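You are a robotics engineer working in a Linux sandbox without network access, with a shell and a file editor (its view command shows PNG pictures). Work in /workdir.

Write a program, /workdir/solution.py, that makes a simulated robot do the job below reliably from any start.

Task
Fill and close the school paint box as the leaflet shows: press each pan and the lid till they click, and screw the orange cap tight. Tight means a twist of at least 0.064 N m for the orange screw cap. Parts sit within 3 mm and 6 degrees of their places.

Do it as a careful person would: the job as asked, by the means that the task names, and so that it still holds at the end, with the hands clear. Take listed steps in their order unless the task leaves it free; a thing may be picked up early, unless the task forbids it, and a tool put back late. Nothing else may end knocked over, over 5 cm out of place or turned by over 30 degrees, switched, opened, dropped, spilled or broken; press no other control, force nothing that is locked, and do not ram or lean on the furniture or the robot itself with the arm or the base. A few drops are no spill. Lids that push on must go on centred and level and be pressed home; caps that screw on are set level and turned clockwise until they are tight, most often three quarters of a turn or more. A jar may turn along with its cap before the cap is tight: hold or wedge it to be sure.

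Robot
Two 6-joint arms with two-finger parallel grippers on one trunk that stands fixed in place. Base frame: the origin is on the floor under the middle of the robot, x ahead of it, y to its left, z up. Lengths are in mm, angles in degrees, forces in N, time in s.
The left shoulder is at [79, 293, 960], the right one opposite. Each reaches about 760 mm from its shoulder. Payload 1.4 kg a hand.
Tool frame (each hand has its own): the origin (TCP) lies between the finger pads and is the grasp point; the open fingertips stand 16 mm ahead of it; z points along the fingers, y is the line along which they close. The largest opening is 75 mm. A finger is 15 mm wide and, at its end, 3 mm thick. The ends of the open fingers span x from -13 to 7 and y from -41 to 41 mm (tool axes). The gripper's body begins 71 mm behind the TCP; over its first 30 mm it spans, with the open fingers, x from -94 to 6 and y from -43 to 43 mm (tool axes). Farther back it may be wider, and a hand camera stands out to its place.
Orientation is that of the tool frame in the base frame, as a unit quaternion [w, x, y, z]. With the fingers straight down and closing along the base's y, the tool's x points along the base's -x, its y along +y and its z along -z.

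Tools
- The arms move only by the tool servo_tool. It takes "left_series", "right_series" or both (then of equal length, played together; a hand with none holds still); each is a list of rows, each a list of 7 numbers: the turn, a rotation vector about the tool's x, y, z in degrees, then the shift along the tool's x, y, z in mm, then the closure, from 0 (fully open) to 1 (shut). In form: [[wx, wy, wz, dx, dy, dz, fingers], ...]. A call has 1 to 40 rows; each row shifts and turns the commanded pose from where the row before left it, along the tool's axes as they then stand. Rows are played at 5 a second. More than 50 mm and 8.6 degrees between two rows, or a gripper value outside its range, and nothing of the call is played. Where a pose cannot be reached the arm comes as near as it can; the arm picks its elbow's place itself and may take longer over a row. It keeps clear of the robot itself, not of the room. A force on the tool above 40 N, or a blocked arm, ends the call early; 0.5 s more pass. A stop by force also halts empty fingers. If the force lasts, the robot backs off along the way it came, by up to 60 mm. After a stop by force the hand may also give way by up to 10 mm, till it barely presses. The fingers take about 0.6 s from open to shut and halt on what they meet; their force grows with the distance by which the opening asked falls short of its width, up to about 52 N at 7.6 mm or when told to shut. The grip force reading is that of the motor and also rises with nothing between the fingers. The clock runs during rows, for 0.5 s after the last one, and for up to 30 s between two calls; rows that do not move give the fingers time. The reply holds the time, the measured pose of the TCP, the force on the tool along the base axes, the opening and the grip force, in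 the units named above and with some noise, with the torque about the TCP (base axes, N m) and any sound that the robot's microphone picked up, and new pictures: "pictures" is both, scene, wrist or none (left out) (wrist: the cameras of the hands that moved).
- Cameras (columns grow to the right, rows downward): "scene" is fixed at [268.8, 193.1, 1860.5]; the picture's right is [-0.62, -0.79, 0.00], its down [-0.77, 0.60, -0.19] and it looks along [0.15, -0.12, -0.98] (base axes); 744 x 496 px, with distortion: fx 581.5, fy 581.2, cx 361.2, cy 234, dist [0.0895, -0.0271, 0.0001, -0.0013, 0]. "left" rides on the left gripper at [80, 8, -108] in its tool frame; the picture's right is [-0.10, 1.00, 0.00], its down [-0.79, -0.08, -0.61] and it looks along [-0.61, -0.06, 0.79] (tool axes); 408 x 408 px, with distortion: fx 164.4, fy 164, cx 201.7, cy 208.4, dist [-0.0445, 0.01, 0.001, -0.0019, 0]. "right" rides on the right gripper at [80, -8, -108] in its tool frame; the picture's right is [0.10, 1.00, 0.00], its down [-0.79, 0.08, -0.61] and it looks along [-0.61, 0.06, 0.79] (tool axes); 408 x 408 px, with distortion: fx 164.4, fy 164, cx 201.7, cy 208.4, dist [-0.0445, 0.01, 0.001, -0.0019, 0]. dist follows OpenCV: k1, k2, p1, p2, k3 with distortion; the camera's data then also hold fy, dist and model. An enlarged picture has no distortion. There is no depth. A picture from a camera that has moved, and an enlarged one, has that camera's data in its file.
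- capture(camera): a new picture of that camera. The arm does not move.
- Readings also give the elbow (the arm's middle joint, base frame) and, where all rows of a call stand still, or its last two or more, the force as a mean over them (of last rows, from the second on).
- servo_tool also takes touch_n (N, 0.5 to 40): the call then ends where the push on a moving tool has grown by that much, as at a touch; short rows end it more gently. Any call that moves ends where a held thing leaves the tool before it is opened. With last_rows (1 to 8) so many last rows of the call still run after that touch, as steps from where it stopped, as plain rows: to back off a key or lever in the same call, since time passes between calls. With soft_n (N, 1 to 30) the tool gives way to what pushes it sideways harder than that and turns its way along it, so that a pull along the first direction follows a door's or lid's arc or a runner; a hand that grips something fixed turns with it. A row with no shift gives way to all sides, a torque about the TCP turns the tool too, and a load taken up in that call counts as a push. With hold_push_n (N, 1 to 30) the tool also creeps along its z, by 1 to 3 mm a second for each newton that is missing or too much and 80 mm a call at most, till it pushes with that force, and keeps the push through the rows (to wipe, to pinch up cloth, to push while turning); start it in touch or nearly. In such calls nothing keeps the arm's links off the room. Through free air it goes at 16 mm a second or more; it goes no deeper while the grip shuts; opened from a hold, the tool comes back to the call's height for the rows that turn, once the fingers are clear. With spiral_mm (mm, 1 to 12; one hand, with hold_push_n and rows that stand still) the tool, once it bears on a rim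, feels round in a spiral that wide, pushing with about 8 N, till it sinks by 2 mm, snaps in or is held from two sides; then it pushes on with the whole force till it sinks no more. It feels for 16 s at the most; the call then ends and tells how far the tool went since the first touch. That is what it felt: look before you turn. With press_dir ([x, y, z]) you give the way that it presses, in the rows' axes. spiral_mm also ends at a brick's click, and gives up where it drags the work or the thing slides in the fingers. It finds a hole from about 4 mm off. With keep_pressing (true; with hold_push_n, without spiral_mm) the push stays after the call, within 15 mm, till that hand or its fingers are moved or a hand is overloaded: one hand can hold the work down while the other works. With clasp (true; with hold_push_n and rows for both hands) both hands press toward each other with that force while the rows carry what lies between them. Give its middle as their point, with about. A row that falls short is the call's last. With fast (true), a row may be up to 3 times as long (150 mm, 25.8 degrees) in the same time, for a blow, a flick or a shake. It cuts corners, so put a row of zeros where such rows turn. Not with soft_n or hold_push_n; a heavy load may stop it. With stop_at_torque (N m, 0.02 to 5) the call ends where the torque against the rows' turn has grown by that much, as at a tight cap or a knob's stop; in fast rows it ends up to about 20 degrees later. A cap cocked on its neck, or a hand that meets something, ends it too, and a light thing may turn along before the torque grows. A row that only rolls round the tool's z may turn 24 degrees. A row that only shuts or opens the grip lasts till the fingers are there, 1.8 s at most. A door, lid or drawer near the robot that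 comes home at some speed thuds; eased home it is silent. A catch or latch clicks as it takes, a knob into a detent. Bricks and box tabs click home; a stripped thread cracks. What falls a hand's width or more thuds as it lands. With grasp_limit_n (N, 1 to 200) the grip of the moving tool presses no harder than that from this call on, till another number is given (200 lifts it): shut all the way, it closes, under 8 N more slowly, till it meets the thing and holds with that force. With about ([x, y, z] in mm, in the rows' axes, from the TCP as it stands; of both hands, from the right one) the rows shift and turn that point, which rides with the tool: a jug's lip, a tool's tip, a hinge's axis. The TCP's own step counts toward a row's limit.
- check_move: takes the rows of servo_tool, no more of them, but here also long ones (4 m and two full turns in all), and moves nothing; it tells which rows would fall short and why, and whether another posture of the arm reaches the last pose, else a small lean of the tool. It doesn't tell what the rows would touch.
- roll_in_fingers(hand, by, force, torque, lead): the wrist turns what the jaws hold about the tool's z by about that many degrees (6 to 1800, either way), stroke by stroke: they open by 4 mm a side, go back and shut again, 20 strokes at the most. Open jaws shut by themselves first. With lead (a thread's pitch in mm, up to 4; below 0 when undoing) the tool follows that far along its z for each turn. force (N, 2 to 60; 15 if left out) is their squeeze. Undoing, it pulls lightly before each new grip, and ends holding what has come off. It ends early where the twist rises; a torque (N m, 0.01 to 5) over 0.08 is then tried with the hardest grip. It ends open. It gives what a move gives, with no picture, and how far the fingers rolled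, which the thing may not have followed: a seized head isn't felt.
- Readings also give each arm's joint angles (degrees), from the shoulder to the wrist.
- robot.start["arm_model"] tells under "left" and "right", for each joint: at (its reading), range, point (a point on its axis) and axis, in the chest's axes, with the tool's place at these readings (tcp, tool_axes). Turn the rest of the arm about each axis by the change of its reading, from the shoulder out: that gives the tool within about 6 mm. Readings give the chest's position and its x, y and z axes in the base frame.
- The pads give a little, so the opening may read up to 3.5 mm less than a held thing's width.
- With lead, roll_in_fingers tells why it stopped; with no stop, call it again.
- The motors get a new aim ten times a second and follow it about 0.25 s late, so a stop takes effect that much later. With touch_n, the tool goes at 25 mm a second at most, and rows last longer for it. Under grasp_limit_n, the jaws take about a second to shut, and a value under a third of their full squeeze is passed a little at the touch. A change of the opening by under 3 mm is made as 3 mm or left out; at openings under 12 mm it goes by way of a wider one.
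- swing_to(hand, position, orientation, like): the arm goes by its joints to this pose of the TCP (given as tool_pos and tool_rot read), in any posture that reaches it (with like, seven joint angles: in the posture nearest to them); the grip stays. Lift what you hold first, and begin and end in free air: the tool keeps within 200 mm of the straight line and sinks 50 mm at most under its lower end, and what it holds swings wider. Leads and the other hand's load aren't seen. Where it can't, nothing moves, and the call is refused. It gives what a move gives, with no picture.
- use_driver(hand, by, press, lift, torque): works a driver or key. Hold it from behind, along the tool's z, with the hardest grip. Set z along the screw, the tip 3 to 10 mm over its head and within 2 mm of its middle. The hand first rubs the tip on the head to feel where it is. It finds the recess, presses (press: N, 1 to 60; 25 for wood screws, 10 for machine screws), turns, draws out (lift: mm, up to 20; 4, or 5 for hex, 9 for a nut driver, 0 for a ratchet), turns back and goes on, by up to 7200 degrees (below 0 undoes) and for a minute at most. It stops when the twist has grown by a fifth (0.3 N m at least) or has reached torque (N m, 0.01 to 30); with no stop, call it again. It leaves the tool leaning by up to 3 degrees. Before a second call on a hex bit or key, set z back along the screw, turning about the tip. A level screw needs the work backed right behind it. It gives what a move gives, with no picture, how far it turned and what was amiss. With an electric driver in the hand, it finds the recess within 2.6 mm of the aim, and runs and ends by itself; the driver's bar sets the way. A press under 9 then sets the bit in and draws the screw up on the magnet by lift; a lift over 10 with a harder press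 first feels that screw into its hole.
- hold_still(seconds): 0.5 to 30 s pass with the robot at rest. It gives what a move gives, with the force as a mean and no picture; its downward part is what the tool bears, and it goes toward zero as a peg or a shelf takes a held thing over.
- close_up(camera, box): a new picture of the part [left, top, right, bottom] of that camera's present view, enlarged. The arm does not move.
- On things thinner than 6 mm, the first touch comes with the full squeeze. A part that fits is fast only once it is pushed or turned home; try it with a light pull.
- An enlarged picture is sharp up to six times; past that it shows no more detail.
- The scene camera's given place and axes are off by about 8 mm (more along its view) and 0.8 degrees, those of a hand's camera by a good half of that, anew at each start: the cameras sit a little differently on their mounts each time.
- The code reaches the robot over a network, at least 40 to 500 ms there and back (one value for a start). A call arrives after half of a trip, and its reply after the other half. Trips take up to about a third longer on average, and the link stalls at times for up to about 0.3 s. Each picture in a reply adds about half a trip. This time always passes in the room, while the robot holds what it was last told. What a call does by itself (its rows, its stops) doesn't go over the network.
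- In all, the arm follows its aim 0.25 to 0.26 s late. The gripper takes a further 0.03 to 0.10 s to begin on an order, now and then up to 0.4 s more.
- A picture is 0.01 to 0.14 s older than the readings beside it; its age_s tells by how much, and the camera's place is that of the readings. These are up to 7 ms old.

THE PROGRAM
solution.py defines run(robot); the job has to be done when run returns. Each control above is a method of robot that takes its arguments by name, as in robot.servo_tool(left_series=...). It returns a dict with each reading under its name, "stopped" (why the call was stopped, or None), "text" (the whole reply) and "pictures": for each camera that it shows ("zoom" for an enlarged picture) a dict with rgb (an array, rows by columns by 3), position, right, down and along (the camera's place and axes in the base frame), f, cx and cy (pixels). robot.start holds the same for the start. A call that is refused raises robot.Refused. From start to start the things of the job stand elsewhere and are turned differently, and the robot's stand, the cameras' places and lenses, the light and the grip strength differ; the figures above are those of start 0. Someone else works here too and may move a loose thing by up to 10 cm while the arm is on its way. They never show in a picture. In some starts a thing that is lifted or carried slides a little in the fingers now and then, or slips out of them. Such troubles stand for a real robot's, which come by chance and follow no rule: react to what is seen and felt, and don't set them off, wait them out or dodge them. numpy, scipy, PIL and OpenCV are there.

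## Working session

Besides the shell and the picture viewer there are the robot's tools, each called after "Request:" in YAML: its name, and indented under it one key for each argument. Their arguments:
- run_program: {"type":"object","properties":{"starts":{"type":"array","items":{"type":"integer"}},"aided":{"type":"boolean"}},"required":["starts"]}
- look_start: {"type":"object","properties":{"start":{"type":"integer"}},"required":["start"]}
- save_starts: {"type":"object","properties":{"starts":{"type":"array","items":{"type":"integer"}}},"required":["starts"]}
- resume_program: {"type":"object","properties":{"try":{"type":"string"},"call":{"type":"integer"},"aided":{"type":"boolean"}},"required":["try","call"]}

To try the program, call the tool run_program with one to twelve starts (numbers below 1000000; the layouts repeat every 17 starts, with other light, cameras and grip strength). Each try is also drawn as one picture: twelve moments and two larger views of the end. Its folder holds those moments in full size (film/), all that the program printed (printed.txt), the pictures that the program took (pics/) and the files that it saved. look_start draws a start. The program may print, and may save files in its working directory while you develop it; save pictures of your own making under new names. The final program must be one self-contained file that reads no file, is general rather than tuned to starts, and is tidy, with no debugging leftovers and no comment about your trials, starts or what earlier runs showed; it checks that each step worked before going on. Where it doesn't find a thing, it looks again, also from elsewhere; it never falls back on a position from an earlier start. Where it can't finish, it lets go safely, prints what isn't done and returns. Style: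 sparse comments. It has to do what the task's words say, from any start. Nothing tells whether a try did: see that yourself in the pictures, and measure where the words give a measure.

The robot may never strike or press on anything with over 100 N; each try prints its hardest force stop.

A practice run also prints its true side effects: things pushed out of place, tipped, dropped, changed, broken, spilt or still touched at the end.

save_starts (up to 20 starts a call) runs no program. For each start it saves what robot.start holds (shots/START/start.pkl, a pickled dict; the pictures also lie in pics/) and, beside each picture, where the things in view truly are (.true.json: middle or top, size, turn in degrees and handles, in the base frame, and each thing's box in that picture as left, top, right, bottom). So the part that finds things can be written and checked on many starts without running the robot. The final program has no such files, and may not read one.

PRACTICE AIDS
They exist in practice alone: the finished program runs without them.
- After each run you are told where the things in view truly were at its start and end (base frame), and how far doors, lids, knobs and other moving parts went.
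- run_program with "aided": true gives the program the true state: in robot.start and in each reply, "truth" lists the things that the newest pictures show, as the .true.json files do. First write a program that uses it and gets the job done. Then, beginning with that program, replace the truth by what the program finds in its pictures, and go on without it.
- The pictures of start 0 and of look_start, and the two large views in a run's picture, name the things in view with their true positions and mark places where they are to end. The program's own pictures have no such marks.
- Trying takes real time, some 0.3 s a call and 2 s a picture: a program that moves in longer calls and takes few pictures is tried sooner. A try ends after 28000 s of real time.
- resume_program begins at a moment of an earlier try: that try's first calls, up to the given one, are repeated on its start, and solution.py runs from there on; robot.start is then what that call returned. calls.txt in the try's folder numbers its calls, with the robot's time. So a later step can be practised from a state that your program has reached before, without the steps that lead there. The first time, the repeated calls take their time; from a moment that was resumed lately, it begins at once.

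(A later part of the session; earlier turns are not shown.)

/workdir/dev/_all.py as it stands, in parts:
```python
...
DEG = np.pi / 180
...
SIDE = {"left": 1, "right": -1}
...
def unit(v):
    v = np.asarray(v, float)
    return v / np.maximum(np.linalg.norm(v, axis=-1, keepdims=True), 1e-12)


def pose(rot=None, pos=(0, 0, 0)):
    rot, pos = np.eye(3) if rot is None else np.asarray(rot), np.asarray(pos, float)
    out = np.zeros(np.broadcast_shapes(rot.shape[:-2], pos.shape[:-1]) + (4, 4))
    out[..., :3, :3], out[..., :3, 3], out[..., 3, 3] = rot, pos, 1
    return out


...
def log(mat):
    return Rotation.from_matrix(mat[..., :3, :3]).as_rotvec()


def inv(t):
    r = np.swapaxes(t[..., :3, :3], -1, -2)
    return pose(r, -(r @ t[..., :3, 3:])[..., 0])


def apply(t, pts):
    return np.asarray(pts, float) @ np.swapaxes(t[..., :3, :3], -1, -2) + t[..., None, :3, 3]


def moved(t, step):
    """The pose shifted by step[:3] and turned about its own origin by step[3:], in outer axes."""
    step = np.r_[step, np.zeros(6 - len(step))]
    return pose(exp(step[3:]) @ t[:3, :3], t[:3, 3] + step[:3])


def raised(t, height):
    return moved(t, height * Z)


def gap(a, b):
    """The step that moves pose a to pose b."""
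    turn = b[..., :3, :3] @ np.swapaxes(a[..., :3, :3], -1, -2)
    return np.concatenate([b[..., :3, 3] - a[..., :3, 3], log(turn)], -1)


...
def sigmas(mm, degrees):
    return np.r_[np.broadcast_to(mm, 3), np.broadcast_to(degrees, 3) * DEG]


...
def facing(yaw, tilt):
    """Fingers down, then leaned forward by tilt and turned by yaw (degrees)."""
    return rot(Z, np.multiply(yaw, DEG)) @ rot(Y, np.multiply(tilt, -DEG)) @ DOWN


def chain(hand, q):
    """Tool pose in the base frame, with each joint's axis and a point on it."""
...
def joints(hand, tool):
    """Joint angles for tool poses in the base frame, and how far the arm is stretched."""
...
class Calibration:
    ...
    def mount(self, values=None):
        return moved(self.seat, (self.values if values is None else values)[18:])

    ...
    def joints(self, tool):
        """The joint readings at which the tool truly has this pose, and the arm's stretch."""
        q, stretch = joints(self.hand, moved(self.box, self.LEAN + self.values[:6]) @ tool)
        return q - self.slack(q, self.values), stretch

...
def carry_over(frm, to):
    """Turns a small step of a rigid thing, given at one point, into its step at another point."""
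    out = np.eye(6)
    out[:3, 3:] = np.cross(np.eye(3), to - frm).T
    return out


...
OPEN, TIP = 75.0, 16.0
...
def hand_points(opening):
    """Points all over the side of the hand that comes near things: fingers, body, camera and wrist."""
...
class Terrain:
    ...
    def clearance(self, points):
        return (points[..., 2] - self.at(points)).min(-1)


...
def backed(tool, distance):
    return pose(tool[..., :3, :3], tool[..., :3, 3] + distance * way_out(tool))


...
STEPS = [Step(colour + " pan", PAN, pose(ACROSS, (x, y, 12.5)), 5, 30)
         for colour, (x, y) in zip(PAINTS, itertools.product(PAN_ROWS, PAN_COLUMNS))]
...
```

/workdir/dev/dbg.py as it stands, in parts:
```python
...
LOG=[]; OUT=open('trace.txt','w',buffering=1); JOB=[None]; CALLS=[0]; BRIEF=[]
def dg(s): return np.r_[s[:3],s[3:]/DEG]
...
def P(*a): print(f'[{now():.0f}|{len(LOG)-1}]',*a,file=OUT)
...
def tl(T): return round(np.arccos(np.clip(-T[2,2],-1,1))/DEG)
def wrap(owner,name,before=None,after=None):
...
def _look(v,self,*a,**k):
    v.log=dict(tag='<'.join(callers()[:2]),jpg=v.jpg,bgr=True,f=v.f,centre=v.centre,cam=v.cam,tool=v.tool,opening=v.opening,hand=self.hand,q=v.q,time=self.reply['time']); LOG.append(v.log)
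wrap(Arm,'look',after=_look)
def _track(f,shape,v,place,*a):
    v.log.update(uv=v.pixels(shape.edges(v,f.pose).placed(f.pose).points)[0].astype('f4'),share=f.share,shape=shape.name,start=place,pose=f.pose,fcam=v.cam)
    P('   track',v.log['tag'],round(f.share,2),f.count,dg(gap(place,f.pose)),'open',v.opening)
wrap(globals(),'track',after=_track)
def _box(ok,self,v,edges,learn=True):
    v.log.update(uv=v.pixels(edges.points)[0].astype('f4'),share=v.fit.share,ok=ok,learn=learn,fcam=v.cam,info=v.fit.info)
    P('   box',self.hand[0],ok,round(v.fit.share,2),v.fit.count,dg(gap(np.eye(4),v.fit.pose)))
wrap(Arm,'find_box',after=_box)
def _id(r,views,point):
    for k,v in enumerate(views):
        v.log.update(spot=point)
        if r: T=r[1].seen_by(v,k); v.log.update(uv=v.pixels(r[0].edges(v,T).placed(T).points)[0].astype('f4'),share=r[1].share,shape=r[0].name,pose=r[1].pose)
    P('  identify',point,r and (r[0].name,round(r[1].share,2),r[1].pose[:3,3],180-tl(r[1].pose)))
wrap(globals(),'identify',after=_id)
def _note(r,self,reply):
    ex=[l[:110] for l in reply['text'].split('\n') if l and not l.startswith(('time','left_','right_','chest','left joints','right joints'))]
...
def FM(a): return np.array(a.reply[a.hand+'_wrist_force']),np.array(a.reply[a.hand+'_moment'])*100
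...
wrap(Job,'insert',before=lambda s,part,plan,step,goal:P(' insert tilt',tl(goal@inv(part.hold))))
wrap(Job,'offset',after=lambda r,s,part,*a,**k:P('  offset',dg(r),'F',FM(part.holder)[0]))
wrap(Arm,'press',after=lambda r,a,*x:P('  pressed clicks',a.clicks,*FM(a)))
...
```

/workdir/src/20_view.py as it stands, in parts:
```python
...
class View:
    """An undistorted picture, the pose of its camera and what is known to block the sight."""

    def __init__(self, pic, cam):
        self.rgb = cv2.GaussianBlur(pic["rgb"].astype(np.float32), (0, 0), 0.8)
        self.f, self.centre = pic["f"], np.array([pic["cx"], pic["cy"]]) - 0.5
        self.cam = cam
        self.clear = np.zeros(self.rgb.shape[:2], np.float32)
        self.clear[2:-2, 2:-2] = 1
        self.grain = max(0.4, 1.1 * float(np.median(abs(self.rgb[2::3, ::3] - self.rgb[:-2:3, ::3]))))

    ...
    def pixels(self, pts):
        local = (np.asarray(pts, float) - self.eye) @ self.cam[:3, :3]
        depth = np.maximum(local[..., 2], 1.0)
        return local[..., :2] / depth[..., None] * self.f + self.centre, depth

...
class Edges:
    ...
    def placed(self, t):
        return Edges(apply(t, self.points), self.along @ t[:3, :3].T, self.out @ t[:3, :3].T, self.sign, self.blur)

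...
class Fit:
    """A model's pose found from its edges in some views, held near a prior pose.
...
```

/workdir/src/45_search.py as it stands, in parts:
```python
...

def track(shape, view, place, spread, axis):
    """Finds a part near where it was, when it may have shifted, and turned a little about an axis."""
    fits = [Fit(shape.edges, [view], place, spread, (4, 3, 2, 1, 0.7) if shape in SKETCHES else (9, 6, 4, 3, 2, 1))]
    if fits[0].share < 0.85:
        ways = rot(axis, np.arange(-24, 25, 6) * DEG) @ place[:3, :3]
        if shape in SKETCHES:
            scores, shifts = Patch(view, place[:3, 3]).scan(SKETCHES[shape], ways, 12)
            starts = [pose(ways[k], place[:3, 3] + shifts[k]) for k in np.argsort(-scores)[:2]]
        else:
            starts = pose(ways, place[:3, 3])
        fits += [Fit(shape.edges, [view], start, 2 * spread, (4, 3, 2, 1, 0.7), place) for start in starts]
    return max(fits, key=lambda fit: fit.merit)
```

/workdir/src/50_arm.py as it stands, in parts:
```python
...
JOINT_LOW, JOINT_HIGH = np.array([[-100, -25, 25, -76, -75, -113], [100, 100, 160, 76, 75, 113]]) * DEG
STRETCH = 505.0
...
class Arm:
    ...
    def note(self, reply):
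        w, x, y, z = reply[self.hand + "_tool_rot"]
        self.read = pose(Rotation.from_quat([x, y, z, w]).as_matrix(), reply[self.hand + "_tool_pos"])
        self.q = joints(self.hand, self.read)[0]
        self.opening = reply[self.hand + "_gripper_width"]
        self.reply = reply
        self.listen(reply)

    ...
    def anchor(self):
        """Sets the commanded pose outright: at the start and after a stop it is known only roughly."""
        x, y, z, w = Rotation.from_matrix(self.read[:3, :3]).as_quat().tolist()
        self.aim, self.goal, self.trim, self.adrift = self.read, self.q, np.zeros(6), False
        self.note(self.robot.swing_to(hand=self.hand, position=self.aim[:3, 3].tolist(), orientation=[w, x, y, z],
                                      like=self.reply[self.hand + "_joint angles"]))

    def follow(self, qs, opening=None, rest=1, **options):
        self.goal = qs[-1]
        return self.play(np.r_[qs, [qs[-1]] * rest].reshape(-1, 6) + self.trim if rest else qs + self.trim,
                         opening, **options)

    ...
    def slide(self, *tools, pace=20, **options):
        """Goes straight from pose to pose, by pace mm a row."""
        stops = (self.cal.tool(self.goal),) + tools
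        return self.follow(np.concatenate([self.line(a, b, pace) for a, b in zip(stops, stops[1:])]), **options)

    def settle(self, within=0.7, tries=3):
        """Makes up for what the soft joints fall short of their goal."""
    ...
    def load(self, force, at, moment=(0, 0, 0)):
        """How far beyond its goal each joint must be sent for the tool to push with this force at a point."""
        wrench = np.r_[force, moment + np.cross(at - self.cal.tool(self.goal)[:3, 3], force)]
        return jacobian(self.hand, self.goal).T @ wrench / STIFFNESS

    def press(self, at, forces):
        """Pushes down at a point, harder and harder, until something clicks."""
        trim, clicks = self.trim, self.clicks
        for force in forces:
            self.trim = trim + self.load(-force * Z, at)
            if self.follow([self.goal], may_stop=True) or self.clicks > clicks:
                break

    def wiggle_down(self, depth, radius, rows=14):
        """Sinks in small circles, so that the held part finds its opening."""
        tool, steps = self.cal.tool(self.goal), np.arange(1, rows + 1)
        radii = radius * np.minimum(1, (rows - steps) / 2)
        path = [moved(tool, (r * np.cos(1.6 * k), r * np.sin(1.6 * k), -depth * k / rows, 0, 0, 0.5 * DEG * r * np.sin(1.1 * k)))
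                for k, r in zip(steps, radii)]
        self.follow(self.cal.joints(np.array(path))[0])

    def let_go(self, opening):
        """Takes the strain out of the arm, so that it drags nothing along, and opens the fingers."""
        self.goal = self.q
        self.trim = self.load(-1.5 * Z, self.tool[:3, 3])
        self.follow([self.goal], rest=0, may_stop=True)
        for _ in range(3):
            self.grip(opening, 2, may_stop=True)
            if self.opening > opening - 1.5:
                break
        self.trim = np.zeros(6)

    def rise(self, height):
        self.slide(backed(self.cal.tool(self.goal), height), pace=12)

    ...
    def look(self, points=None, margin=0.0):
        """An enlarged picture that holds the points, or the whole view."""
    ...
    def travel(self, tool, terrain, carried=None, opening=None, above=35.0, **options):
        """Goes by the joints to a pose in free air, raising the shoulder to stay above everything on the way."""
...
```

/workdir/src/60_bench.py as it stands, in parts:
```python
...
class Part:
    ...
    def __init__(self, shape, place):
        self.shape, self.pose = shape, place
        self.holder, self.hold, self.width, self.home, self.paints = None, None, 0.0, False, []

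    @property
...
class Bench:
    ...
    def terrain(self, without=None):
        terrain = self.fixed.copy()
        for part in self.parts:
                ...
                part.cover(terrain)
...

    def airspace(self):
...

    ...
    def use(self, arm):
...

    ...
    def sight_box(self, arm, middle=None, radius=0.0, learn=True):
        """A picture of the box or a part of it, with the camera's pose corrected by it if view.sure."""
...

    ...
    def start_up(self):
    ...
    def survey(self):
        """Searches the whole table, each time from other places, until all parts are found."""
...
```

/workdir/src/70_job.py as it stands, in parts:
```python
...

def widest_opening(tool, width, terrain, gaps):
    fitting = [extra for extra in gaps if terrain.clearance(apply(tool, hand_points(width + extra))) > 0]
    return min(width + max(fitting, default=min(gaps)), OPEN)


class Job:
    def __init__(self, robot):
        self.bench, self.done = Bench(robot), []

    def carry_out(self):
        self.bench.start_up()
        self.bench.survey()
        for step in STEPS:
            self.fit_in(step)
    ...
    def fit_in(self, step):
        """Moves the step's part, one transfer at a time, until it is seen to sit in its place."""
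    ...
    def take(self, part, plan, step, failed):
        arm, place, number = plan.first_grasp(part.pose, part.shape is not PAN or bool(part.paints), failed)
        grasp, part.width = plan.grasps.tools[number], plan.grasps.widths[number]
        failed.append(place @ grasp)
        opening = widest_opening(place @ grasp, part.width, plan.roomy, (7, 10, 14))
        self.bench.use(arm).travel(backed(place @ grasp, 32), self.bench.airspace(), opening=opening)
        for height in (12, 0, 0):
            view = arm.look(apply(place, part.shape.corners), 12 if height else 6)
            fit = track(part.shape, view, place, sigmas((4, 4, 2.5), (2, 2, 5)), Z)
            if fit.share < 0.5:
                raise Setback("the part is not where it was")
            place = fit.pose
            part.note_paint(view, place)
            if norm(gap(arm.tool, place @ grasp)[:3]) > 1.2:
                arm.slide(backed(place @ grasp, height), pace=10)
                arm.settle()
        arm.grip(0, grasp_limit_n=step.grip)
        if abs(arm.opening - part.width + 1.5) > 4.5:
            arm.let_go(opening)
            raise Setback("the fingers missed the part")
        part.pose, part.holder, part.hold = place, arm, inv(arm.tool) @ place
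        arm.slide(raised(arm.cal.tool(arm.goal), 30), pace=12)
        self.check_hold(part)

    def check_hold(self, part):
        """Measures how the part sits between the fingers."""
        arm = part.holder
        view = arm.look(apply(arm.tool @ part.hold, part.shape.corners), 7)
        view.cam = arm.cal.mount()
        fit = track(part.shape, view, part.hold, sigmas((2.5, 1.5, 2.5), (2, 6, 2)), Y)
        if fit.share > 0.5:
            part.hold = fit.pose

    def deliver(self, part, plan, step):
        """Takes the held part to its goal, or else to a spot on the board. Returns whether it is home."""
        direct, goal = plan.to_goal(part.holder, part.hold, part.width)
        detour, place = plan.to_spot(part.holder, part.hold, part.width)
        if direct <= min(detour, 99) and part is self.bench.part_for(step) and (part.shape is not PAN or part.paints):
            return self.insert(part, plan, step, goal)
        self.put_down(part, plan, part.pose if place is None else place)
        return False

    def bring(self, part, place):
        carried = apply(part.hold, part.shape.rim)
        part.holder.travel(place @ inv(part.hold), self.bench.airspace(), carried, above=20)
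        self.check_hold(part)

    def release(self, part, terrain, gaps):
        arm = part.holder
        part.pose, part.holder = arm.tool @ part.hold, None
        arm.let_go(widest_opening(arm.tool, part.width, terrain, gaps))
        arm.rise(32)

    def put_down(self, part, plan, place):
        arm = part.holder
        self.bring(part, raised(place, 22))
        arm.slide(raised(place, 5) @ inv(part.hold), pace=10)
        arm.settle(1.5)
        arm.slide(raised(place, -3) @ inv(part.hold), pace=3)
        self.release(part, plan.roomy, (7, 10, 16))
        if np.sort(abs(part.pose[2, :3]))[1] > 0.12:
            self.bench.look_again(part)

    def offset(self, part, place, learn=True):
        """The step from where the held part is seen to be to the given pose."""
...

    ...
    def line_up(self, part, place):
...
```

View /workdir/pics/a.png

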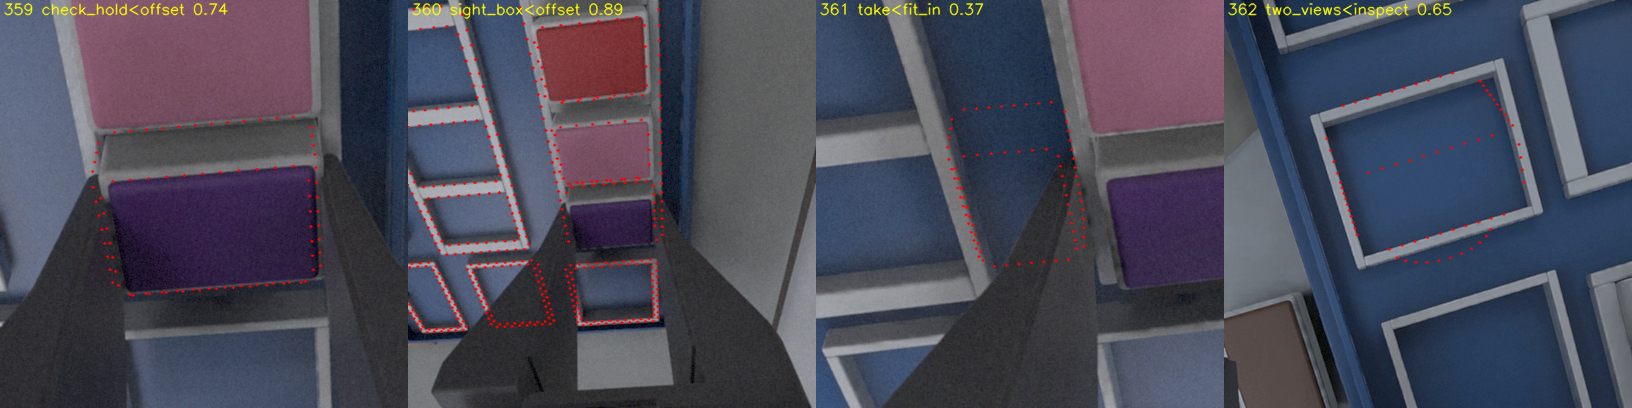

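```bash
cd /workdir && python - <<'E'
import re
def sub(f,a,b,n=1):
    s=open(f).read(); assert s.count(a)>=1,(f,a); open(f,'w').write(s.replace(a,b,n))
sub('src/45_search.py','''def track(shape, view, place, spread, axis):
    """Finds a part near where it was, when it may have shifted, and turned a little about an axis."""
    fits = [Fit(shape.edges, [view], place''','''def unhidden(shape, terrain):
    """A model that gives those edges of a shape that the terrain does not hide."""
    def model(view, place):
        edges = shape.edges(view, place)
        points, eye = apply(view.frame @ place, edges.points), apply(view.frame, [view.eye])
        path = points[:, None] + unit(eye - points)[:, None] * np.arange(2, 30, 3)[:, None]
        return edges[terrain.clearance(path) > 0]
    return model


def track(shape, view, place, spread, axis, model=None):
    """Finds a part near where it was, when it may have shifted, and turned a little about an axis."""
    model = model or shape.edges
    fits = [Fit(model, [view], place''')
sub('src/45_search.py','fits += [Fit(shape.edges, [view], start, 2 * spread','fits += [Fit(model, [view], start, 2 * spread')
sub('src/20_view.py','''        self.cam = cam
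''','''        self.cam, self.frame = cam, np.eye(4)
''')
sub('src/20_view.py','''"""An undistorted picture, the pose of its camera and what is known to block the sight."""''','''"""An undistorted picture, the pose of its camera in a frame, and what is known to block the sight."""''')
sub('src/60_bench.py','''        self.holder, self.hold, self.width, self.home, self.paints = None, None, 0.0, False, []
''','''        self.holder, self.width, self.home, self.paints = None, 0.0, False, []
        self.hold, self.first_hold, self.views = None, None, []
''')
s=open('src/70_job.py').read()
a=s.index('    def check_hold'); b=s.index('    def deliver')
s=s[:a]+'''    def check_hold(self, part):
        """Measures how the part sits between the fingers, from all pictures since it last slid.

        The pictures tell little of its distance, so it is taken to slide only up or down.
        """
        arm, model = part.holder, unhidden(part.shape, self.bench.terrain())
        view = arm.look(apply(arm.tool @ part.hold, part.shape.corners), 7)
        view.cam, view.frame = arm.cal.mount(), view.tool
        across = np.r_[np.cross(Y, unit(part.hold[:3, 3] - view.eye)), 0, 0, 0]
        spread = np.diag(sigmas(0.4, (0.7, 2.5, 0.7)) ** 2) + np.outer(across, across)
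        steady = Fit(model, [view], part.hold, spread, (1.5, 1, 0.7))
        if steady.share < 0.8:
            down = np.r_[view.tool[2, :3] * (4, 0, 4), 0, 0, 0]
            loose = spread + np.outer(down, down) + np.diag(sigmas(0, (0, 8, 0)) ** 2)
            slid = track(part.shape, view, part.hold, loose, Y, model)
            if slid.share > 0.6 and slid.merit > steady.merit + 0.2 * steady.count:
                part.hold, part.first_hold, part.views = slid.pose, slid.pose, []
        part.views = part.views[-3:] + [view]
        part.hold = Fit(model, part.views, part.hold, spread, (1.5, 1, 0.7), part.first_hold).pose

'''+s[b:]
s=s.replace('''        part.pose, part.holder, part.hold = place, arm, inv(arm.tool) @ place
''','''        part.pose, part.holder, part.views = place, arm, []
        part.hold = part.first_hold = moved(inv(grasp), gap(inv(grasp), inv(arm.tool) @ place) * (1, 0, 1, 0, 1, 0))
''')
a=s.index('def widest_opening'); b=s.index('class Job')
s=s[:a]+'''def widest_opening(tool, width, terrain, gaps):
    """The widest of the openings, each a gap more than the width, at which the fingers meet nothing new."""
    room = [terrain.clearance(apply(tool, hand_points(width + extra))) for extra in (0, *gaps)]
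    fitting = itertools.takewhile(lambda k: room[k + 1] > min(room[0] - 1, 0), range(len(gaps)))
    return min(width + gaps[max(fitting, default=0)], OPEN)


'''+s[b:]
a=s.index('    def release'); b=s.index('    def put_down')
s=s[:a]+'''    def release(self, part, terrain, gaps):
        """Lets go and rises in stages, opening wider as the room allows, so that nothing is lifted along."""
        arm = part.holder
        part.pose, part.holder = arm.tool @ part.hold, None
        arm.let_go(widest_opening(arm.tool, part.width, terrain, gaps))
        for height in (5, 7, 20):
            wedged = arm.opening > arm.asked + 1.5
            wider = widest_opening(arm.tool, part.width, terrain, (*gaps, 20))
            arm.rise(height, opening=max(wider, arm.opening + 4 if wedged else arm.asked))

'''+s[b:]
open('src/70_job.py','w').write(s)
sub('src/50_arm.py','''    def rise(self, height):
        self.slide(backed(self.cal.tool(self.goal), height), pace=12)''','''    def rise(self, height, **options):
        self.slide(backed(self.cal.tool(self.goal), height), pace=12, **options)''')
sub('src/50_arm.py','self.load(-1.5 * Z, self.tool[:3, 3])','self.load(-0.7 * Z, self.tool[:3, 3])')
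# debug wrappers
s=open('dev/dbg.py').read()
s=s.replace("def _track(f,shape,v,place,*a):\n","def _track(f,shape,v,place,*a):\n    if 'check_hold' in v.log['tag']: P('   slid?',round(f.share,2),f.count,dg(gap(place,f.pose))); return\n")
s=s.replace("wrap(globals(),'track',after=_track)","""wrap(globals(),'track',after=_track)
def _ch0(s,part,*a): part.was=part.hold
def _ch(r,s,part,*a):
    v=part.views[-1]; m=unhidden(part.shape,s.bench.terrain()); f=Fit(m,[v],part.hold,sigmas(.001,.001),(.7,))
    v.log.update(uv=v.pixels(m(v,part.hold).placed(part.hold).points)[0].astype('f4'),share=f.share,shape=part.shape.name,start=part.was,pose=part.hold,first=part.first_hold,fcam=v.cam)
    P('   hold',v.log['tag'][11:],round(f.share,2),f.count,len(part.views),dg(gap(part.was,part.hold)),'open',v.opening)
wrap(Job,'check_hold',before=_ch0,after=_ch)
TRUTH={}
def _listen(r,s,reply):
    for t in reply.get('truth') or []: TRUTH[t['name']]=t
    s.truth=reply.get('truth')
wrap(Arm,'listen',after=_listen)""")
s=s.replace("time=self.reply['time']);","time=self.reply['time'],truth=self.truth);")
s=s.replace("wrap(Job,'offset',after=lambda r,s,part,*a,**k:P('  offset',dg(r),'F',FM(part.holder)[0]))","""def _off(r,s,part,place,*a,**k):
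    LOG[-1].update(part=moved(place,-r),hold=part.hold,vtool=LOG[-1].get('fcam',LOG[-1]['cam'])@inv(part.holder.cal.mount()),step=STEPS[len(s.done)].name); P('  offset',dg(r),'F',FM(part.holder)[0])
wrap(Job,'offset',after=_off)""")
open('dev/dbg.py','w').write(s)
E
cat > dev/z1.py <<'E'
# experiment: body limit + slot searches
STEPS_ALL=list(STEPS)
def body_map(job,n):
    rng=np.random.default_rng(int(job.bench.arms[0].reply['time']*1000)); out=[]
    for arm in job.bench.arms:
        k=0
        job.bench.use(arm).travel(inv(arm.cal.box)@pose(facing(-SIDE[arm.hand]*20,5),(400,SIDE[arm.hand]*150,860)),job.bench.airspace())
        while k<n:
            p=np.array([rng.uniform(200,520),SIDE[arm.hand]*rng.uniform(-300,250),rng.uniform(750,830)])
            T=pose(facing(rng.uniform(-180,180),rng.uniform(-38,53)),p); q,st=joints(arm.hand,T)
            if st>STRETCH or (q<JOINT_LOW).any() or (q>JOINT_HIGH).any(): continue
            if q[0]*SIDE[arm.hand]>-35*DEG and rng.random()<.8: continue
            q0=joints(arm.hand,arm.aim)[0]; A=chain(arm.hand,q0+np.linspace(0,1,5)[:,None]*(q-q0))[0]; S=inv(A[:-1])@A[1:]
            r=job.bench.robot.check_move(**{arm.hand+'_series':np.c_[log(S)/DEG,S[:,:3,3],np.zeros(4)].round(4).tolist()})
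            out.append((arm.hand,q,T,r['text'])); k+=1
    pickle.dump(out,open('body.pkl','wb'))
def spiral(arm,depth,radius,turns=4,per=8):
    tool=arm.cal.tool(arm.goal); n=turns*per; k=np.arange(1,n+7); r=radius*np.minimum(k/n,(n+6-k)/6); a=2*np.pi*k/per
    path=[moved(tool,(ri*np.cos(ai),ri*np.sin(ai),-depth,0,0,.35*DEG*ri*np.sin(1.7*ai))) for ri,ai in zip(r,a)]
    arm.follow(arm.cal.joints(np.array(path))[0])
def insert(self,part,plan,step,goal):
    arm,hover=part.holder,raised(goal,step.depth+4); P(' insert tilt',tl(goal@inv(part.hold)),arm.hand)
    self.bring(part,raised(goal,28)); self.bench.sight_box(arm,goal[:3,3],110); clicks=arm.clicks
    self.line_up(part,hover); m=self.offset(part,hover); ref=moved(arm.tool,carry_over(hover[:3,3],arm.tool[:3,3])@m); z=lambda:np.round((arm.tool@part.hold)[:3,3]-(ref@part.hold)[:3,3]+(step.depth+4)*Z,1)
    for off in ((0,0),(2,0),(-2,0),(0,2),(0,-2),(2,2),(-3,-2)):
        for method in ('own','built'):
            if arm.clicks>clicks: break
            arm.slide(moved(ref,(*off,0)),pace=6); arm.settle(.5,4); s=f' {method} {off} start {z()}'
            if method=='own':
                arm.wiggle_down(step.depth+5,1.2,8); s+=f' wig {z()}'
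                for R in (4,7):
                    spiral(arm,0,R); s+=f' R{R} {z()}'
                    if z()[2]<2.5: break
                P('TRY',s,'F',FM(arm)[0]); arm.slide(raised(arm.cal.tool(arm.goal),step.depth+8),pace=6)
            else:
                t=arm.reply['time']; c=float(np.clip(1-arm.asked/OPEN,0,1))
                arm.note(arm.robot.servo_tool(**{arm.hand+'_series':[[0,0,0,0,0,0,c]]*3},hold_push_n=6,spiral_mm=4,press_dir=(-arm.read[2,:3]).tolist()))
                P('TRY',s,'end',z(),'F',FM(arm)[0],round(arm.reply['time']-t),[l[:200] for l in arm.reply['text'].split('\n') if l and not l.startswith(('time','left_','right_','chest','left joints','right joints'))])
                if arm.clicks>clicks: break
                arm.aim,arm.goal,arm.trim=arm.read,arm.q,np.zeros(6); arm.slide(raised(arm.tool,18),pace=6); arm.anchor()
    for R in (4,7,9):
        if arm.clicks>clicks: break
        self.line_up(part,hover); arm.wiggle_down(step.depth+5,1.2,8); spiral(arm,0,R); self.offset(part,goal,learn=False)
        arm.press(goal[:3,3],(6,12,16,19,22))
        if arm.clicks==clicks: arm.trim=0*arm.trim; arm.slide(raised(arm.tool,12),pace=6)
    self.offset(part,goal,learn=False)
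    self.release(part,plan.terrain,(3.5,5,7,10)); part.pose,part.home=goal,True
    return True
Job.insert=insert
def carry_out(self):
    self.bench.start_up(); body_map(self,60); self.bench.survey()
    for step in STEPS[:3]: self.fit_in(step); self.done.append(step)
Job.carry_out=carry_out
E
python dev/build.py dev/dbg.py dev/z1.py
```

```text
2081 lines
```

Request:
run_program:
  starts: [15,4,9,16,2]
  aided: true

```text
start 15: the program ran to its end; ended at 1433 s after 805 calls; force stops 0; side effects: none; picture: runs/022_start15/film.png
truly, at the start (base frame, mm): paint brush middle [351.0, 270.0, 764.0], turned -90.0 degrees; yellow dabber middle [292.0, 376.0, 761.0], turned -177.0 degrees; green eraser middle [273.0, 166.0, 759.0], turned 13.0 degrees; square water well middle [272.0, 107.0, 764.0], turned 38.0 degrees; white paint pan middle [260.0, -408.0, 755.0], turned 72.0 degrees; yellow paint pan middle [363.0, -329.0, 759.0], turned -36.0 degrees; orange paint pan middle [521.0, -237.0, 759.0], turned 8.0 degrees; red paint pan middle [362.0, -273.0, 759.0], turned 171.0 degrees; pink paint pan middle [491.0, -424.0, 759.0], turned -113.0 degrees; purple paint pan middle [344.0, -396.0, 759.0], turned -18.0 degrees; blue paint pan middle [474.0, -252.0, 759.0], turned 79.0 degrees; teal paint pan middle [530.0, -319.0, 759.0], turned 28.0 degrees; green paint pan middle [278.0, -274.0, 759.0], turned 97.0 degrees; brown paint pan middle [454.0, -187.0, 759.0], turned 53.0 degrees; grey paint pan middle [455.0, -369.0, 759.0], turned -30.0 degrees; black paint pan middle [254.0, -349.0, 747.0], turned -11.0 degrees
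truly, at the end (base frame, mm): paint brush middle [351.0, 270.0, 764.0], turned -90.0 degrees; yellow dabber middle [293.0, 376.0, 761.0], turned -177.0 degrees; green eraser middle [274.0, 166.0, 759.0], turned 13.0 degrees; square water well middle [273.0, 107.0, 764.0], turned 38.0 degrees; white paint pan middle [468.0, 87.0, 764.0], turned -90.0 degrees; yellow paint pan middle [468.0, 59.0, 764.0], turned 90.0 degrees; orange paint pan middle [468.0, 31.0, 764.0], turned 89.0 degrees; red paint pan middle [362.0, -273.0, 759.0], turned 170.0 degrees; pink paint pan middle [491.0, -424.0, 759.0], turned -114.0 degrees; purple paint pan middle [344.0, -396.0, 759.0], turned -18.0 degrees; blue paint pan middle [474.0, -252.0, 759.0], turned 79.0 degrees; teal paint pan middle [530.0, -319.0, 759.0], turned 28.0 degrees; green paint pan middle [278.0, -274.0, 759.0], turned 97.0 degrees; brown paint pan middle [454.0, -187.0, 759.0], turned 53.0 degrees; grey paint pan middle [455.0, -369.0, 759.0], turned -30.0 degrees; black paint pan middle [254.0, -349.0, 747.0], turned -11.0 degrees

done 3 cpu 31 clicks 3

start 4: the program ran to its end; ended at 1734 s after 818 calls; force stops 0; side effects: none; picture: runs/022_start4/film.png
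truly, at the start (base frame, mm): paint brush middle [401.0, 270.0, 764.0], turned -90.0 degrees; yellow dabber middle [397.0, 429.0, 753.0], turned 159.0 degrees; green eraser middle [463.0, 205.0, 759.0], turned 124.0 degrees; square water well middle [259.0, 213.0, 752.0], turned 169.0 degrees; white paint pan middle [331.0, -279.0, 759.0], turned -14.0 degrees; yellow paint pan middle [377.0, -282.0, 759.0], turned 40.0 degrees; orange paint pan middle [487.0, -336.0, 759.0], turned 138.0 degrees; red paint pan middle [511.0, -268.0, 759.0], turned 135.0 degrees; pink paint pan middle [288.0, -410.0, 747.0], turned 122.0 degrees; purple paint pan middle [366.0, -189.0, 759.0], turned -70.0 degrees; blue paint pan middle [489.0, -203.0, 759.0], turned 13.0 degrees; teal paint pan middle [468.0, -423.0, 759.0], turned 149.0 degrees; green paint pan middle [312.0, -363.0, 756.0], turned 101.0 degrees; brown paint pan middle [561.0, -424.0, 759.0], turned 75.0 degrees; grey paint pan middle [421.0, -202.0, 759.0], turned 12.0 degrees; black paint pan middle [303.0, -192.0, 747.0], turned 162.0 degrees
truly, at the end (base frame, mm): paint brush middle [402.0, 270.0, 764.0], turned -90.0 degrees; yellow dabber middle [397.0, 429.0, 753.0], turned 159.0 degrees; green eraser middle [464.0, 205.0, 759.0], turned 124.0 degrees; square water well middle [259.0, 213.0, 752.0], turned 169.0 degrees; white paint pan middle [518.0, 86.0, 764.0], turned 90.0 degrees; yellow paint pan middle [518.0, 58.0, 764.0], turned 91.0 degrees; orange paint pan middle [518.0, 30.0, 764.0], turned 90.0 degrees; red paint pan middle [512.0, -268.0, 759.0], turned 135.0 degrees; pink paint pan middle [288.0, -410.0, 747.0], turned 122.0 degrees; purple paint pan middle [367.0, -189.0, 759.0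], turned -70.0 degrees; blue paint pan middle [490.0, -203.0, 759.0], turned 12.0 degrees; teal paint pan middle [469.0, -423.0, 759.0], turned 149.0 degrees; green paint pan middle [310.0, -362.0, 754.0], turned 90.0 degrees; brown paint pan middle [562.0, -424.0, 759.0], turned 75.0 degrees; grey paint pan middle [422.0, -202.0, 759.0], turned 12.0 degrees; black paint pan middle [303.0, -192.0, 747.0], turned 162.0 degrees

done 3 cpu 33 clicks 3

start 9: the program ran to its end; ended at 1578 s after 789 calls; force stops 0; side effects: none; picture: runs/022_start9/film.png
truly, at the start (base frame, mm): paint brush middle [451.0, 270.0, 764.0], turned -90.0 degrees; yellow dabber middle [384.0, 391.0, 761.0], turned -119.0 degrees; green eraser middle [580.0, 157.0, 759.0], turned 76.0 degrees; square water well middle [381.0, 289.0, 764.0], turned 21.0 degrees; white paint pan middle [518.0, -421.0, 759.0], turned 11.0 degrees; yellow paint pan middle [352.0, -188.0, 747.0], turned -33.0 degrees; orange paint pan middle [607.0, -272.0, 759.0], turned -134.0 degrees; red paint pan middle [351.0, -415.0, 747.0], turned 17.0 degrees; pink paint pan middle [573.0, -350.0, 759.0], turned -114.0 degrees; purple paint pan middle [446.0, -216.0, 759.0], turned 89.0 degrees; blue paint pan middle [437.0, -326.0, 759.0], turned -180.0 degrees; teal paint pan middle [521.0, -370.0, 759.0], turned 6.0 degrees; green paint pan middle [547.0, -254.0, 759.0], turned 17.0 degrees; brown paint pan middle [625.0, -196.0, 759.0], turned -5.0 degrees; grey paint pan middle [498.0, -265.0, 759.0], turned -91.0 degrees; black paint pan middle [338.0, -330.0, 747.0], turned -35.0 degrees
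truly, at the end (base frame, mm): paint brush middle [451.0, 270.0, 764.0], turned -90.0 degrees; yellow dabber middle [385.0, 391.0, 761.0], turned -119.0 degrees; green eraser middle [581.0, 157.0, 759.0], turned 76.0 degrees; square water well middle [382.0, 289.0, 764.0], turned 21.0 degrees; white paint pan middle [569.0, 85.0, 764.0], turned 90.0 degrees; yellow paint pan middle [569.0, 57.0, 764.0], turned -90.0 degrees; orange paint pan middle [569.0, 29.0, 764.0], turned -90.0 degrees; red paint pan middle [351.0, -415.0, 747.0], turned 17.0 degrees; pink paint pan middle [574.0, -350.0, 759.0], turned -114.0 degrees; purple paint pan middle [447.0, -216.0, 759.0], turned 89.0 degrees; blue paint pan middle [438.0, -326.0, 759.0], turned -180.0 degrees; teal paint pan middle [522.0, -370.0, 759.0], turned 6.0 degrees; green paint pan middle [548.0, -254.0, 759.0], turned 17.0 degrees; brown paint pan middle [626.0, -196.0, 759.0], turned -5.0 degrees; grey paint pan middle [499.0, -265.0, 759.0], turned -91.0 degrees; black paint pan middle [338.0, -330.0, 747.0], turned -35.0 degrees
[1565]   !! right ['deliver', 'fit_in', 'carry_out'] ['the right tool went since the first touch: [-1.7, -1.3, -3.7]', 'heard: snap', 'stopped in row 3 (right hand): it sank and bears again, or is held from two sides; the commanded pose is now t']
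done 3 cpu 33 clicks 3

start 16: the program ran to its end; ended at 1575 s after 891 calls; force stops 0; side effects: none; picture: runs/022_start16/film.png
truly, at the start (base frame, mm): paint brush middle [400.0, 370.0, 764.0], turned -90.0 degrees; yellow dabber middle [304.0, 462.0, 756.0], turned 26.0 degrees; green eraser middle [350.0, 523.0, 754.0], turned 110.0 degrees; square water well middle [361.0, 328.0, 764.0], turned 13.0 degrees; white paint pan middle [423.0, -240.0, 759.0], turned -155.0 degrees; yellow paint pan middle [578.0, -270.0, 759.0], turned 11.0 degrees; orange paint pan middle [465.0, -89.0, 759.0], turned -38.0 degrees; red paint pan middle [338.0, -86.0, 759.0], turned -59.0 degrees; pink paint pan middle [477.0, -237.0, 759.0], turned -26.0 degrees; purple paint pan middle [401.0, -100.0, 759.0], turned 129.0 degrees; blue paint pan middle [294.0, -299.0, 747.0], turned 43.0 degrees; teal paint pan middle [530.0, -298.0, 759.0], turned 86.0 degrees; green paint pan middle [577.0, -331.0, 757.0], turned 158.0 degrees; brown paint pan middle [515.0, -108.0, 759.0], turned -145.0 degrees; grey paint pan middle [381.0, -318.0, 759.0], turned -69.0 degrees; black paint pan middle [323.0, -246.0, 759.0], turned -31.0 degrees
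truly, at the end (base frame, mm): paint brush middle [401.0, 370.0, 764.0], turned -90.0 degrees; yellow dabber middle [304.0, 463.0, 756.0], turned 29.0 degrees; green eraser middle [350.0, 527.0, 747.0], turned 108.0 degrees; square water well middle [361.0, 328.0, 764.0], turned 13.0 degrees; white paint pan middle [519.0, 185.0, 764.0], turned -90.0 degrees; yellow paint pan middle [519.0, 157.0, 764.0], turned -90.0 degrees; orange paint pan middle [519.0, 129.0, 764.0], turned -90.0 degrees; red paint pan middle [338.0, -86.0, 759.0], turned -59.0 degrees; pink paint pan middle [477.0, -237.0, 759.0], turned -26.0 degrees; purple paint pan middle [401.0, -100.0, 759.0], turned 129.0 degrees; blue paint pan middle [294.0, -299.0, 747.0], turned 43.0 degrees; teal paint pan middle [530.0, -298.0, 759.0], turned 86.0 degrees; green paint pan middle [577.0, -339.0, 754.0], turned 167.0 degrees; brown paint pan middle [515.0, -108.0, 759.0], turned -145.0 degrees; grey paint pan middle [381.0, -318.0, 759.0], turned -69.0 degrees; black paint pan middle [323.0, -246.0, 759.0], turned -31.0 degrees

done 3 cpu 32 clicks 3

start 2: the program ran to its end; ended at 634 s after 516 calls; force stops 0; side effects: none; picture: runs/022_start2/film.png
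truly, at the start (base frame, mm): paint brush middle [501.0, 320.0, 764.0], turned -90.0 degrees; yellow dabber middle [499.0, 447.0, 761.0], turned 114.0 degrees; green eraser middle [424.0, 358.0, 759.0], turned 86.0 degrees; square water well middle [444.0, 259.0, 764.0], turned -54.0 degrees; white paint pan middle [565.0, -373.0, 759.0], turned -141.0 degrees; yellow paint pan middle [671.0, -213.0, 759.0], turned -154.0 degrees; orange paint pan middle [649.0, -387.0, 754.0], turned 2.0 degrees; red paint pan middle [648.0, -145.0, 759.0], turned -33.0 degrees; pink paint pan middle [670.0, -323.0, 759.0], turned -52.0 degrees; purple paint pan middle [438.0, -254.0, 759.0], turned -29.0 degrees; blue paint pan middle [441.0, -172.0, 759.0], turned -18.0 degrees; teal paint pan middle [579.0, -294.0, 759.0], turned 16.0 degrees; green paint pan middle [391.0, -308.0, 747.0], turned -121.0 degrees; brown paint pan middle [506.0, -224.0, 759.0], turned -131.0 degrees; grey paint pan middle [388.0, -211.0, 747.0], turned 32.0 degrees; black paint pan middle [449.0, -382.0, 756.0], turned -42.0 degrees
truly, at the end (base frame, mm): paint brush middle [501.0, 320.0, 764.0], turned -90.0 degrees; yellow dabber middle [499.0, 447.0, 761.0], turned 114.0 degrees; green eraser middle [424.0, 358.0, 759.0], turned 86.0 degrees; square water well middle [444.0, 259.0, 764.0], turned -54.0 degrees; white paint pan middle [458.0, -54.0, 759.0], turned 75.0 degrees; yellow paint pan middle [671.0, -213.0, 759.0], turned -154.0 degrees; orange paint pan middle [649.0, -387.0, 754.0], turned 2.0 degrees; red paint pan middle [648.0, -145.0, 759.0], turned -33.0 degrees; pink paint pan middle [670.0, -323.0, 759.0], turned -52.0 degrees; purple paint pan middle [438.0, -254.0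, 759.0], turned -29.0 degrees; blue paint pan middle [441.0, -172.0, 759.0], turned -18.0 degrees; teal paint pan middle [579.0, -294.0, 759.0], turned 16.0 degrees; green paint pan middle [391.0, -308.0, 747.0], turned -121.0 degrees; brown paint pan middle [506.0, -224.0, 759.0], turned -131.0 degrees; grey paint pan middle [388.0, -211.0, 747.0], turned 32.0 degrees; black paint pan middle [449.0, -382.0, 756.0], turned -43.0 degrees
Stopped: the white pan does not go in. Not done: white pan, yellow pan, orange pan, red pan, pink pan, purple pan, blue pan, teal pan, green pan, brown pan, grey pan, black pan, water well, cap, brush, eraser, dabber, lid
[292] SETBACK the part is not where it was ['take', 'fit_in', 'carry_out', 'run']
[323] SETBACK the part is not where it was ['take', 'fit_in', 'carry_out', 'run']
[378] SETBACK the part is not where it was ['take', 'fit_in', 'carry_out', 'run']
[400] SETBACK the part is not where it was ['take', 'fit_in', 'carry_out', 'run']
[422] SETBACK the part is not where it was ['take', 'fit_in', 'carry_out', 'run']
[505] SETBACK the part is not where it was ['take', 'fit_in', 'carry_out', 'run']
[528] SETBACK the part is not where it was ['take', 'fit_in', 'carry_out', 'run']
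[616] SETBACK the part is not where it was ['take', 'fit_in', 'carry_out', 'run']
done 0 cpu 45 clicks 0
```

```bash
cd /workdir; for s in 15 9; do echo == $s; grep "TRY\|insert tilt" runs/022_start$s/trace.txt | sed 's/^\[[0-9|]*\] //; s/the left tool went since the first touch//; s/the right tool went since the first touch//; s/stopped in row . (.* hand): //; s/; the commanded pose.*//' | cut -c1-165 | head -32; done
```

```text
== 15
 insert tilt 7 left
TRY  own (0, 0) start [0.1 0.3 8.9] wig [-0.3  0.3  1.1] R4 [ 0.  -0.2  1.1] F [-0.9  0.8  1. ]
TRY  built (0, 0) start [-0.2 -0.2  8.6] end [ 3.2 -4.8  3.9] F [ 2.8 -0.1  7.5] 18 [': [0.2, -0.7, -0.7]']
TRY  own (2, 0) start [2.  0.1 9.4] wig [ 3.6 -0.1  5.3] R4 [ 4.2 -0.3  4.9] R7 [ 6.6 -0.7  5.1] F [ 2.4 -0.6  2.9]
TRY  built (2, 0) start [ 1.8 -0.5  9.4] end [ 5.2 -2.3  4.2] F [ 0.3 -0.3  9.4] 18 [': [0.6, -0.6, -0.4]']
TRY  own (-2, 0) start [-1.6 -0.1  9.6] wig [-1.8 -0.2  3.6] R4 [-1.4 -0.7  3.6] R7 [ 0.6 -0.1  1. ] F [ 1.5 -1.2  1.6]
TRY  built (-2, 0) start [-1.9 -0.1  9.1] end [ 0.3 -1.9 -0.2] F [0.2 0.4 8.9] 19 [': [0.3, 0.0, -0.3]']
TRY  own (0, 2) start [0.1 1.8 9.1] wig [1.3 1.  1.1] R4 [1.1 0.5 1.2] F [-1.1  1.6  1.1]
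TRY  built (0, 2) start [ 0.7  1.6 10.9] end [ 3.4 -0.9  3.5] F [-2.6  2.2  9.1] 18 [': [0.7, -0.3, -0.3]']
TRY  own (0, -2) start [ 0.1 -2.6  8. ] wig [ 0.4 -0.9  1. ] R4 [ 0.4 -1.2  0.9] F [-0.2  1.   2.1]
TRY  built (0, -2) start [-0.4 -2.1  9.3] end [ 2.8 -5.2  4.4] F [ 4.  -2.   7.4] 18 [': [0.7, 0.0, -0.1]']
TRY  own (2, 2) start [0.7 2.1 7.9] wig [2.6 1.8 4.1] R4 [1.9 0.8 1.7] F [-6.3  3.3  0.4]
TRY  built (2, 2) start [1.8 2.1 9.1] end [ 2.4  0.5 -0.2] F [ 2.7 -1.5  8.7] 18 [': [0.2, 0.0, -0.3]']
TRY  own (-3, -2) start [-3.2 -2.2  9.2] wig [-1.7 -3.   5. ] R4 [-0.5 -4.2  4.6] R7 [-1.7 -2.4  4. ] F [-2.1  0.7  0.6]
TRY  built (-3, -2) start [-2.6 -2.   8.6] end [-2.3 -3.6  3.5] F [ 2.1 -1.8  7.7] 18 [': [0.1, -0.4, -0.8]']
 insert tilt 22 right
TRY  own (0, 0) start [0.1 0.3 8.3] wig [-0.6  1.4  0.9] R4 [-0.5  1.5  0.9] F [-2.9 -0.9  0.2]
TRY  built (0, 0) start [-0.8 -0.7  7.7] end [ 0.1  1.1 -0.6] F [-1.5 -0.4  8. ] 19 [': [-0.1, -0.2, -0.3]']
TRY  own (2, 0) start [ 1.8 -0.1  8.6] wig [3.1 1.  4.1] R4 [4.7 2.7 4. ] R7 [6.6 3.  4.3] F [-1.5 -1.3 -0.3]
TRY  built (2, 0) start [2.  0.3 8.7] end [3.7 0.8 3. ] F [2.4 2.5 8. ] 19 [': [0.3, 0.1, -0.4]']
TRY  own (-2, 0) start [-1.2 -0.7  9.5] wig [-1.   0.9  4.5] R4 [-0.7  2.   3.3] R7 [-0.7  2.7  5.3] F [ 3.8  3.  -1.1]
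TRY  built (-2, 0) start [-1.8  0.5  9.9] end [-0.8  2.9 -1.2] F [-7.7 -7.4  8.2] 19 [': [0.2, 0.0, -0.3]']
TRY  own (0, 2) start [-0.3  2.6  9.3] wig [-0.7  3.3  3.4] R4 [-0.4  3.1  0.7] F [ 0.2  0.4 -0.4]
TRY  built (0, 2) start [-0.8  0.8  5.3] end [-0.1  2.4 -1.1] F [-6.5 -4.3  9.4] 18 [': [0.0, -0.2, -0.3]']
TRY  own (0, -2) start [-0.2 -2.3  8.8] wig [ 0.9 -1.4  4.3] R4 [ 2.5 -0.3  4.6] R7 [ 3.  -1.1  4.3] F [-0.9 -0.5  1.5]
TRY  built (0, -2) start [ 0.6 -2.4  9.2] end [ 3.1 -0.4  2.9] F [-1.5  0.7  6.8] 18 [': [0.3, 1.1, -0.7]']
TRY  own (2, 2) start [2.  2.2 9.4] wig [3.  2.6 4.1] R4 [4.2 4.7 4.2] R7 [4.6 4.  4.7] F [7.3 3.8 0.5]
TRY  built (2, 2) start [2.  2.4 9.6] end [2.6 4.  2.4] F [-2.8 -1.5  8.7] 18 [': [0.0, -0.3, -0.7]']
TRY  own (-3, -2) start [-3.2 -2.4  9.1] wig [-1.5 -1.4  4.2] R4 [-0.8 -0.   4.2] R7 [-0.2 -0.2  4.3] F [-1.2 -2.3  0.5]
TRY  built (-3, -2) start [-3.3 -3.1  7.3] end [-0.3 -1.2  4. ] F [0.6 1.2 8.2] 18 [': [0.3, 0.2, 0.7]']
 insert tilt 22 right
TRY  own (0, 0) start [ 0.3  0.4 10. ] wig [0.8 1.6 4.6] R4 [2.5 1.4 4. ] R7 [2.2 1.9 5.1] F [-0.7  0.3  0.2]
== 9
 insert tilt 14 left
TRY  own (0, 0) start [-1.4 -0.2  6.6] wig [ 0.2 -0.2  1.3] R4 [ 0.2 -1.4  2.5] R7 [ 0.1 -0.6  2.8] F [-2.4  0.   0.5]
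TRY  built (0, 0) start [-1.1  0.3  4.9] end [ 0.6 -2.5 -0.8] F [1.  2.  8.8] 19 [': [0.2, 0.0, -0.3]']
TRY  own (2, 0) start [1.8 0.1 8.6] wig [ 3.6 -0.7  4.9] R4 [ 4.1 -1.   5.2] R7 [ 3.8 -0.7  5.3] F [ 2.7 -0.2  1.8]
TRY  built (2, 0) start [ 1.5 -0.2  9.1] end [ 4.8 -3.   1.8] F [-2.4  1.4  7.8] 19 [': [-0.2, -0.3, -0.7]']
TRY  own (-2, 0) start [-1.2 -0.2 10. ] wig [-0.4 -0.9  4.6] R4 [-0.3 -1.4  1.3] F [-0.2 -1.   0.2]
TRY  built (-2, 0) start [ 0.6 -1.2 13.1] end [ 4.3 -4.8  2.4] F [1.6 4.  7.8] 19 [': [0.0, 0.0, -0.7]']
TRY  own (0, 2) start [-1.6  2.7  6.4] wig [1.  1.9 5. ] R4 [1.5 0.6 5.2] R7 [1.3 1.2 5.2] F [0.4 0.3 1.4]
TRY  built (0, 2) start [0.2 1.8 9.7] end [ 1.8 -0.   1. ] F [-6.7 -0.1  8.2] 19 [': [0.0, -0.8, -1.4]']
TRY  own (0, -2) start [-0.4 -1.6  8.7] wig [ 0.1 -2.2  1.4] R4 [ 0.  -2.6  1.3] F [-2.   0.8 -0.2]
TRY  built (0, -2) start [-0.6 -1.4  9.3] end [ 3.4 -7.   3. ] F [-3.5  9.   8.8] 19 [': [0.2, 0.3, -0.3]']
TRY  own (2, 2) start [1.  3.  5.9] wig [2.4 1.6 4.9] R4 [4.9 0.3 4.9] R7 [ 4.7 -0.   5.1] F [ 5.9 -0.6 -0.2]
TRY  built (2, 2) start [0.9 2.5 6.4] end [3.9 1.2 0.9] F [ 0.9 -1.1  8. ] 19 [': [0.1, -1.1, -1.6]']
TRY  own (-3, -2) start [-4.5 -2.4  6.3] wig [-2.5 -3.   5. ] R4 [-0.5 -3.8  5.1] R7 [-1.8 -4.4  5.1] F [ 3.3 -0.3  1.5]
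TRY  built (-3, -2) start [-1.9 -2.2  9.4] end [ 0.9 -6.7  3.3] F [-3.1  2.2  6.1] 19 [': [0.2, -0.8, 0.1]']
 insert tilt 38 left
TRY  own (0, 0) start [ 0.5 -0.7  9.9] wig [0.5 0.  1.9] R4 [ 0.8 -1.   1.7] F [-1.3  1.3 -0.6]
TRY  built (0, 0) start [-1.4  0.1  6.3] end [ 1.2 -3.  -0.8] F [-5.8  6.4  7.4] 19 [': [0.1, -0.1, 0.1]']
TRY  own (2, 0) start [1.5 0.3 8.3] wig [2.4 0.4 1.8] R4 [2.4 0.1 1.4] F [-2.7  1.2  0.2]
TRY  built (2, 0) start [ 3.5 -0.  12.3] end [ 6.9 -3.5  3. ] F [1.1 0.6 7.4] 19 [': [0.6, -0.4, 0.0]']
TRY  own (-2, 0) start [-1.6  0.1  8.9] wig [-1.1  0.   4.5] R4 [ 0.5 -0.9  1. ] F [-1.4  1.1  0.4]
TRY  built (-2, 0) start [-2.5 -0.6 10.1] end [ 0.5 -3.3 -0.7] F [-4.9  6.9  8.6] 19 [': [0.3, 0.2, -0.1]']
TRY  own (0, 2) start [-1.9  3.   6.7] wig [1.3 2.1 4.6] R4 [1.2 1.6 1.7] F [-3.2  1.4  0.1]
TRY  built (0, 2) start [ 1.1  1.9 11.1] end [ 1.3 -2.1 -1.4] F [-3.4  3.8  9.1] 19 [': [-0.1, -0.3, -0.5]']
TRY  own (0, -2) start [-0.5 -2.1  8.9] wig [ 1.3 -1.8  0.7] R4 [ 1.4 -1.9  0.7] F [-3.1  0.8  0.5]
TRY  built (0, -2) start [-0.5 -2.1  7.3] end [ 1.4 -3.6 -1.1] F [-8.6  6.5  8. ] 19 [': [0.5, 0.0, -0.1]']
TRY  own (2, 2) start [ 2.4  2.6 10.4] wig [3.1 1.6 4.8] R4 [2.4 0.6 2.9] R7 [2.1 1.5 1.7] F [-2.3  0.  -0.4]
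TRY  built (2, 2) start [1.4 2.  9.1] end [ 2.1 -1.9 -0.8] F [0.  3.2 8.3] 19 [': [-0.3, -0.4, -0.2]']
TRY  own (-3, -2) start [-2.7 -1.9  8.8] wig [-1.5 -3.7  4.6] R4 [-1.3 -4.9  4.3] R7 [-2.2 -5.2  4.6] F [1.9 0.1 0.9]
TRY  built (-3, -2) start [-2.  -2.2 11.2] end [ 0.5 -6.6  2.9] F [-1.6  1.9  8.2] 19 [': [-0.2, -0.2, 0.4]']
 insert tilt 38 right
TRY  own (0, 0) start [ 0.2 -0.4  9.3] wig [0.4 0.6 4.1] R4 [0.6 0.6 1.1] F [-1.2 -1.  -0.3]
```

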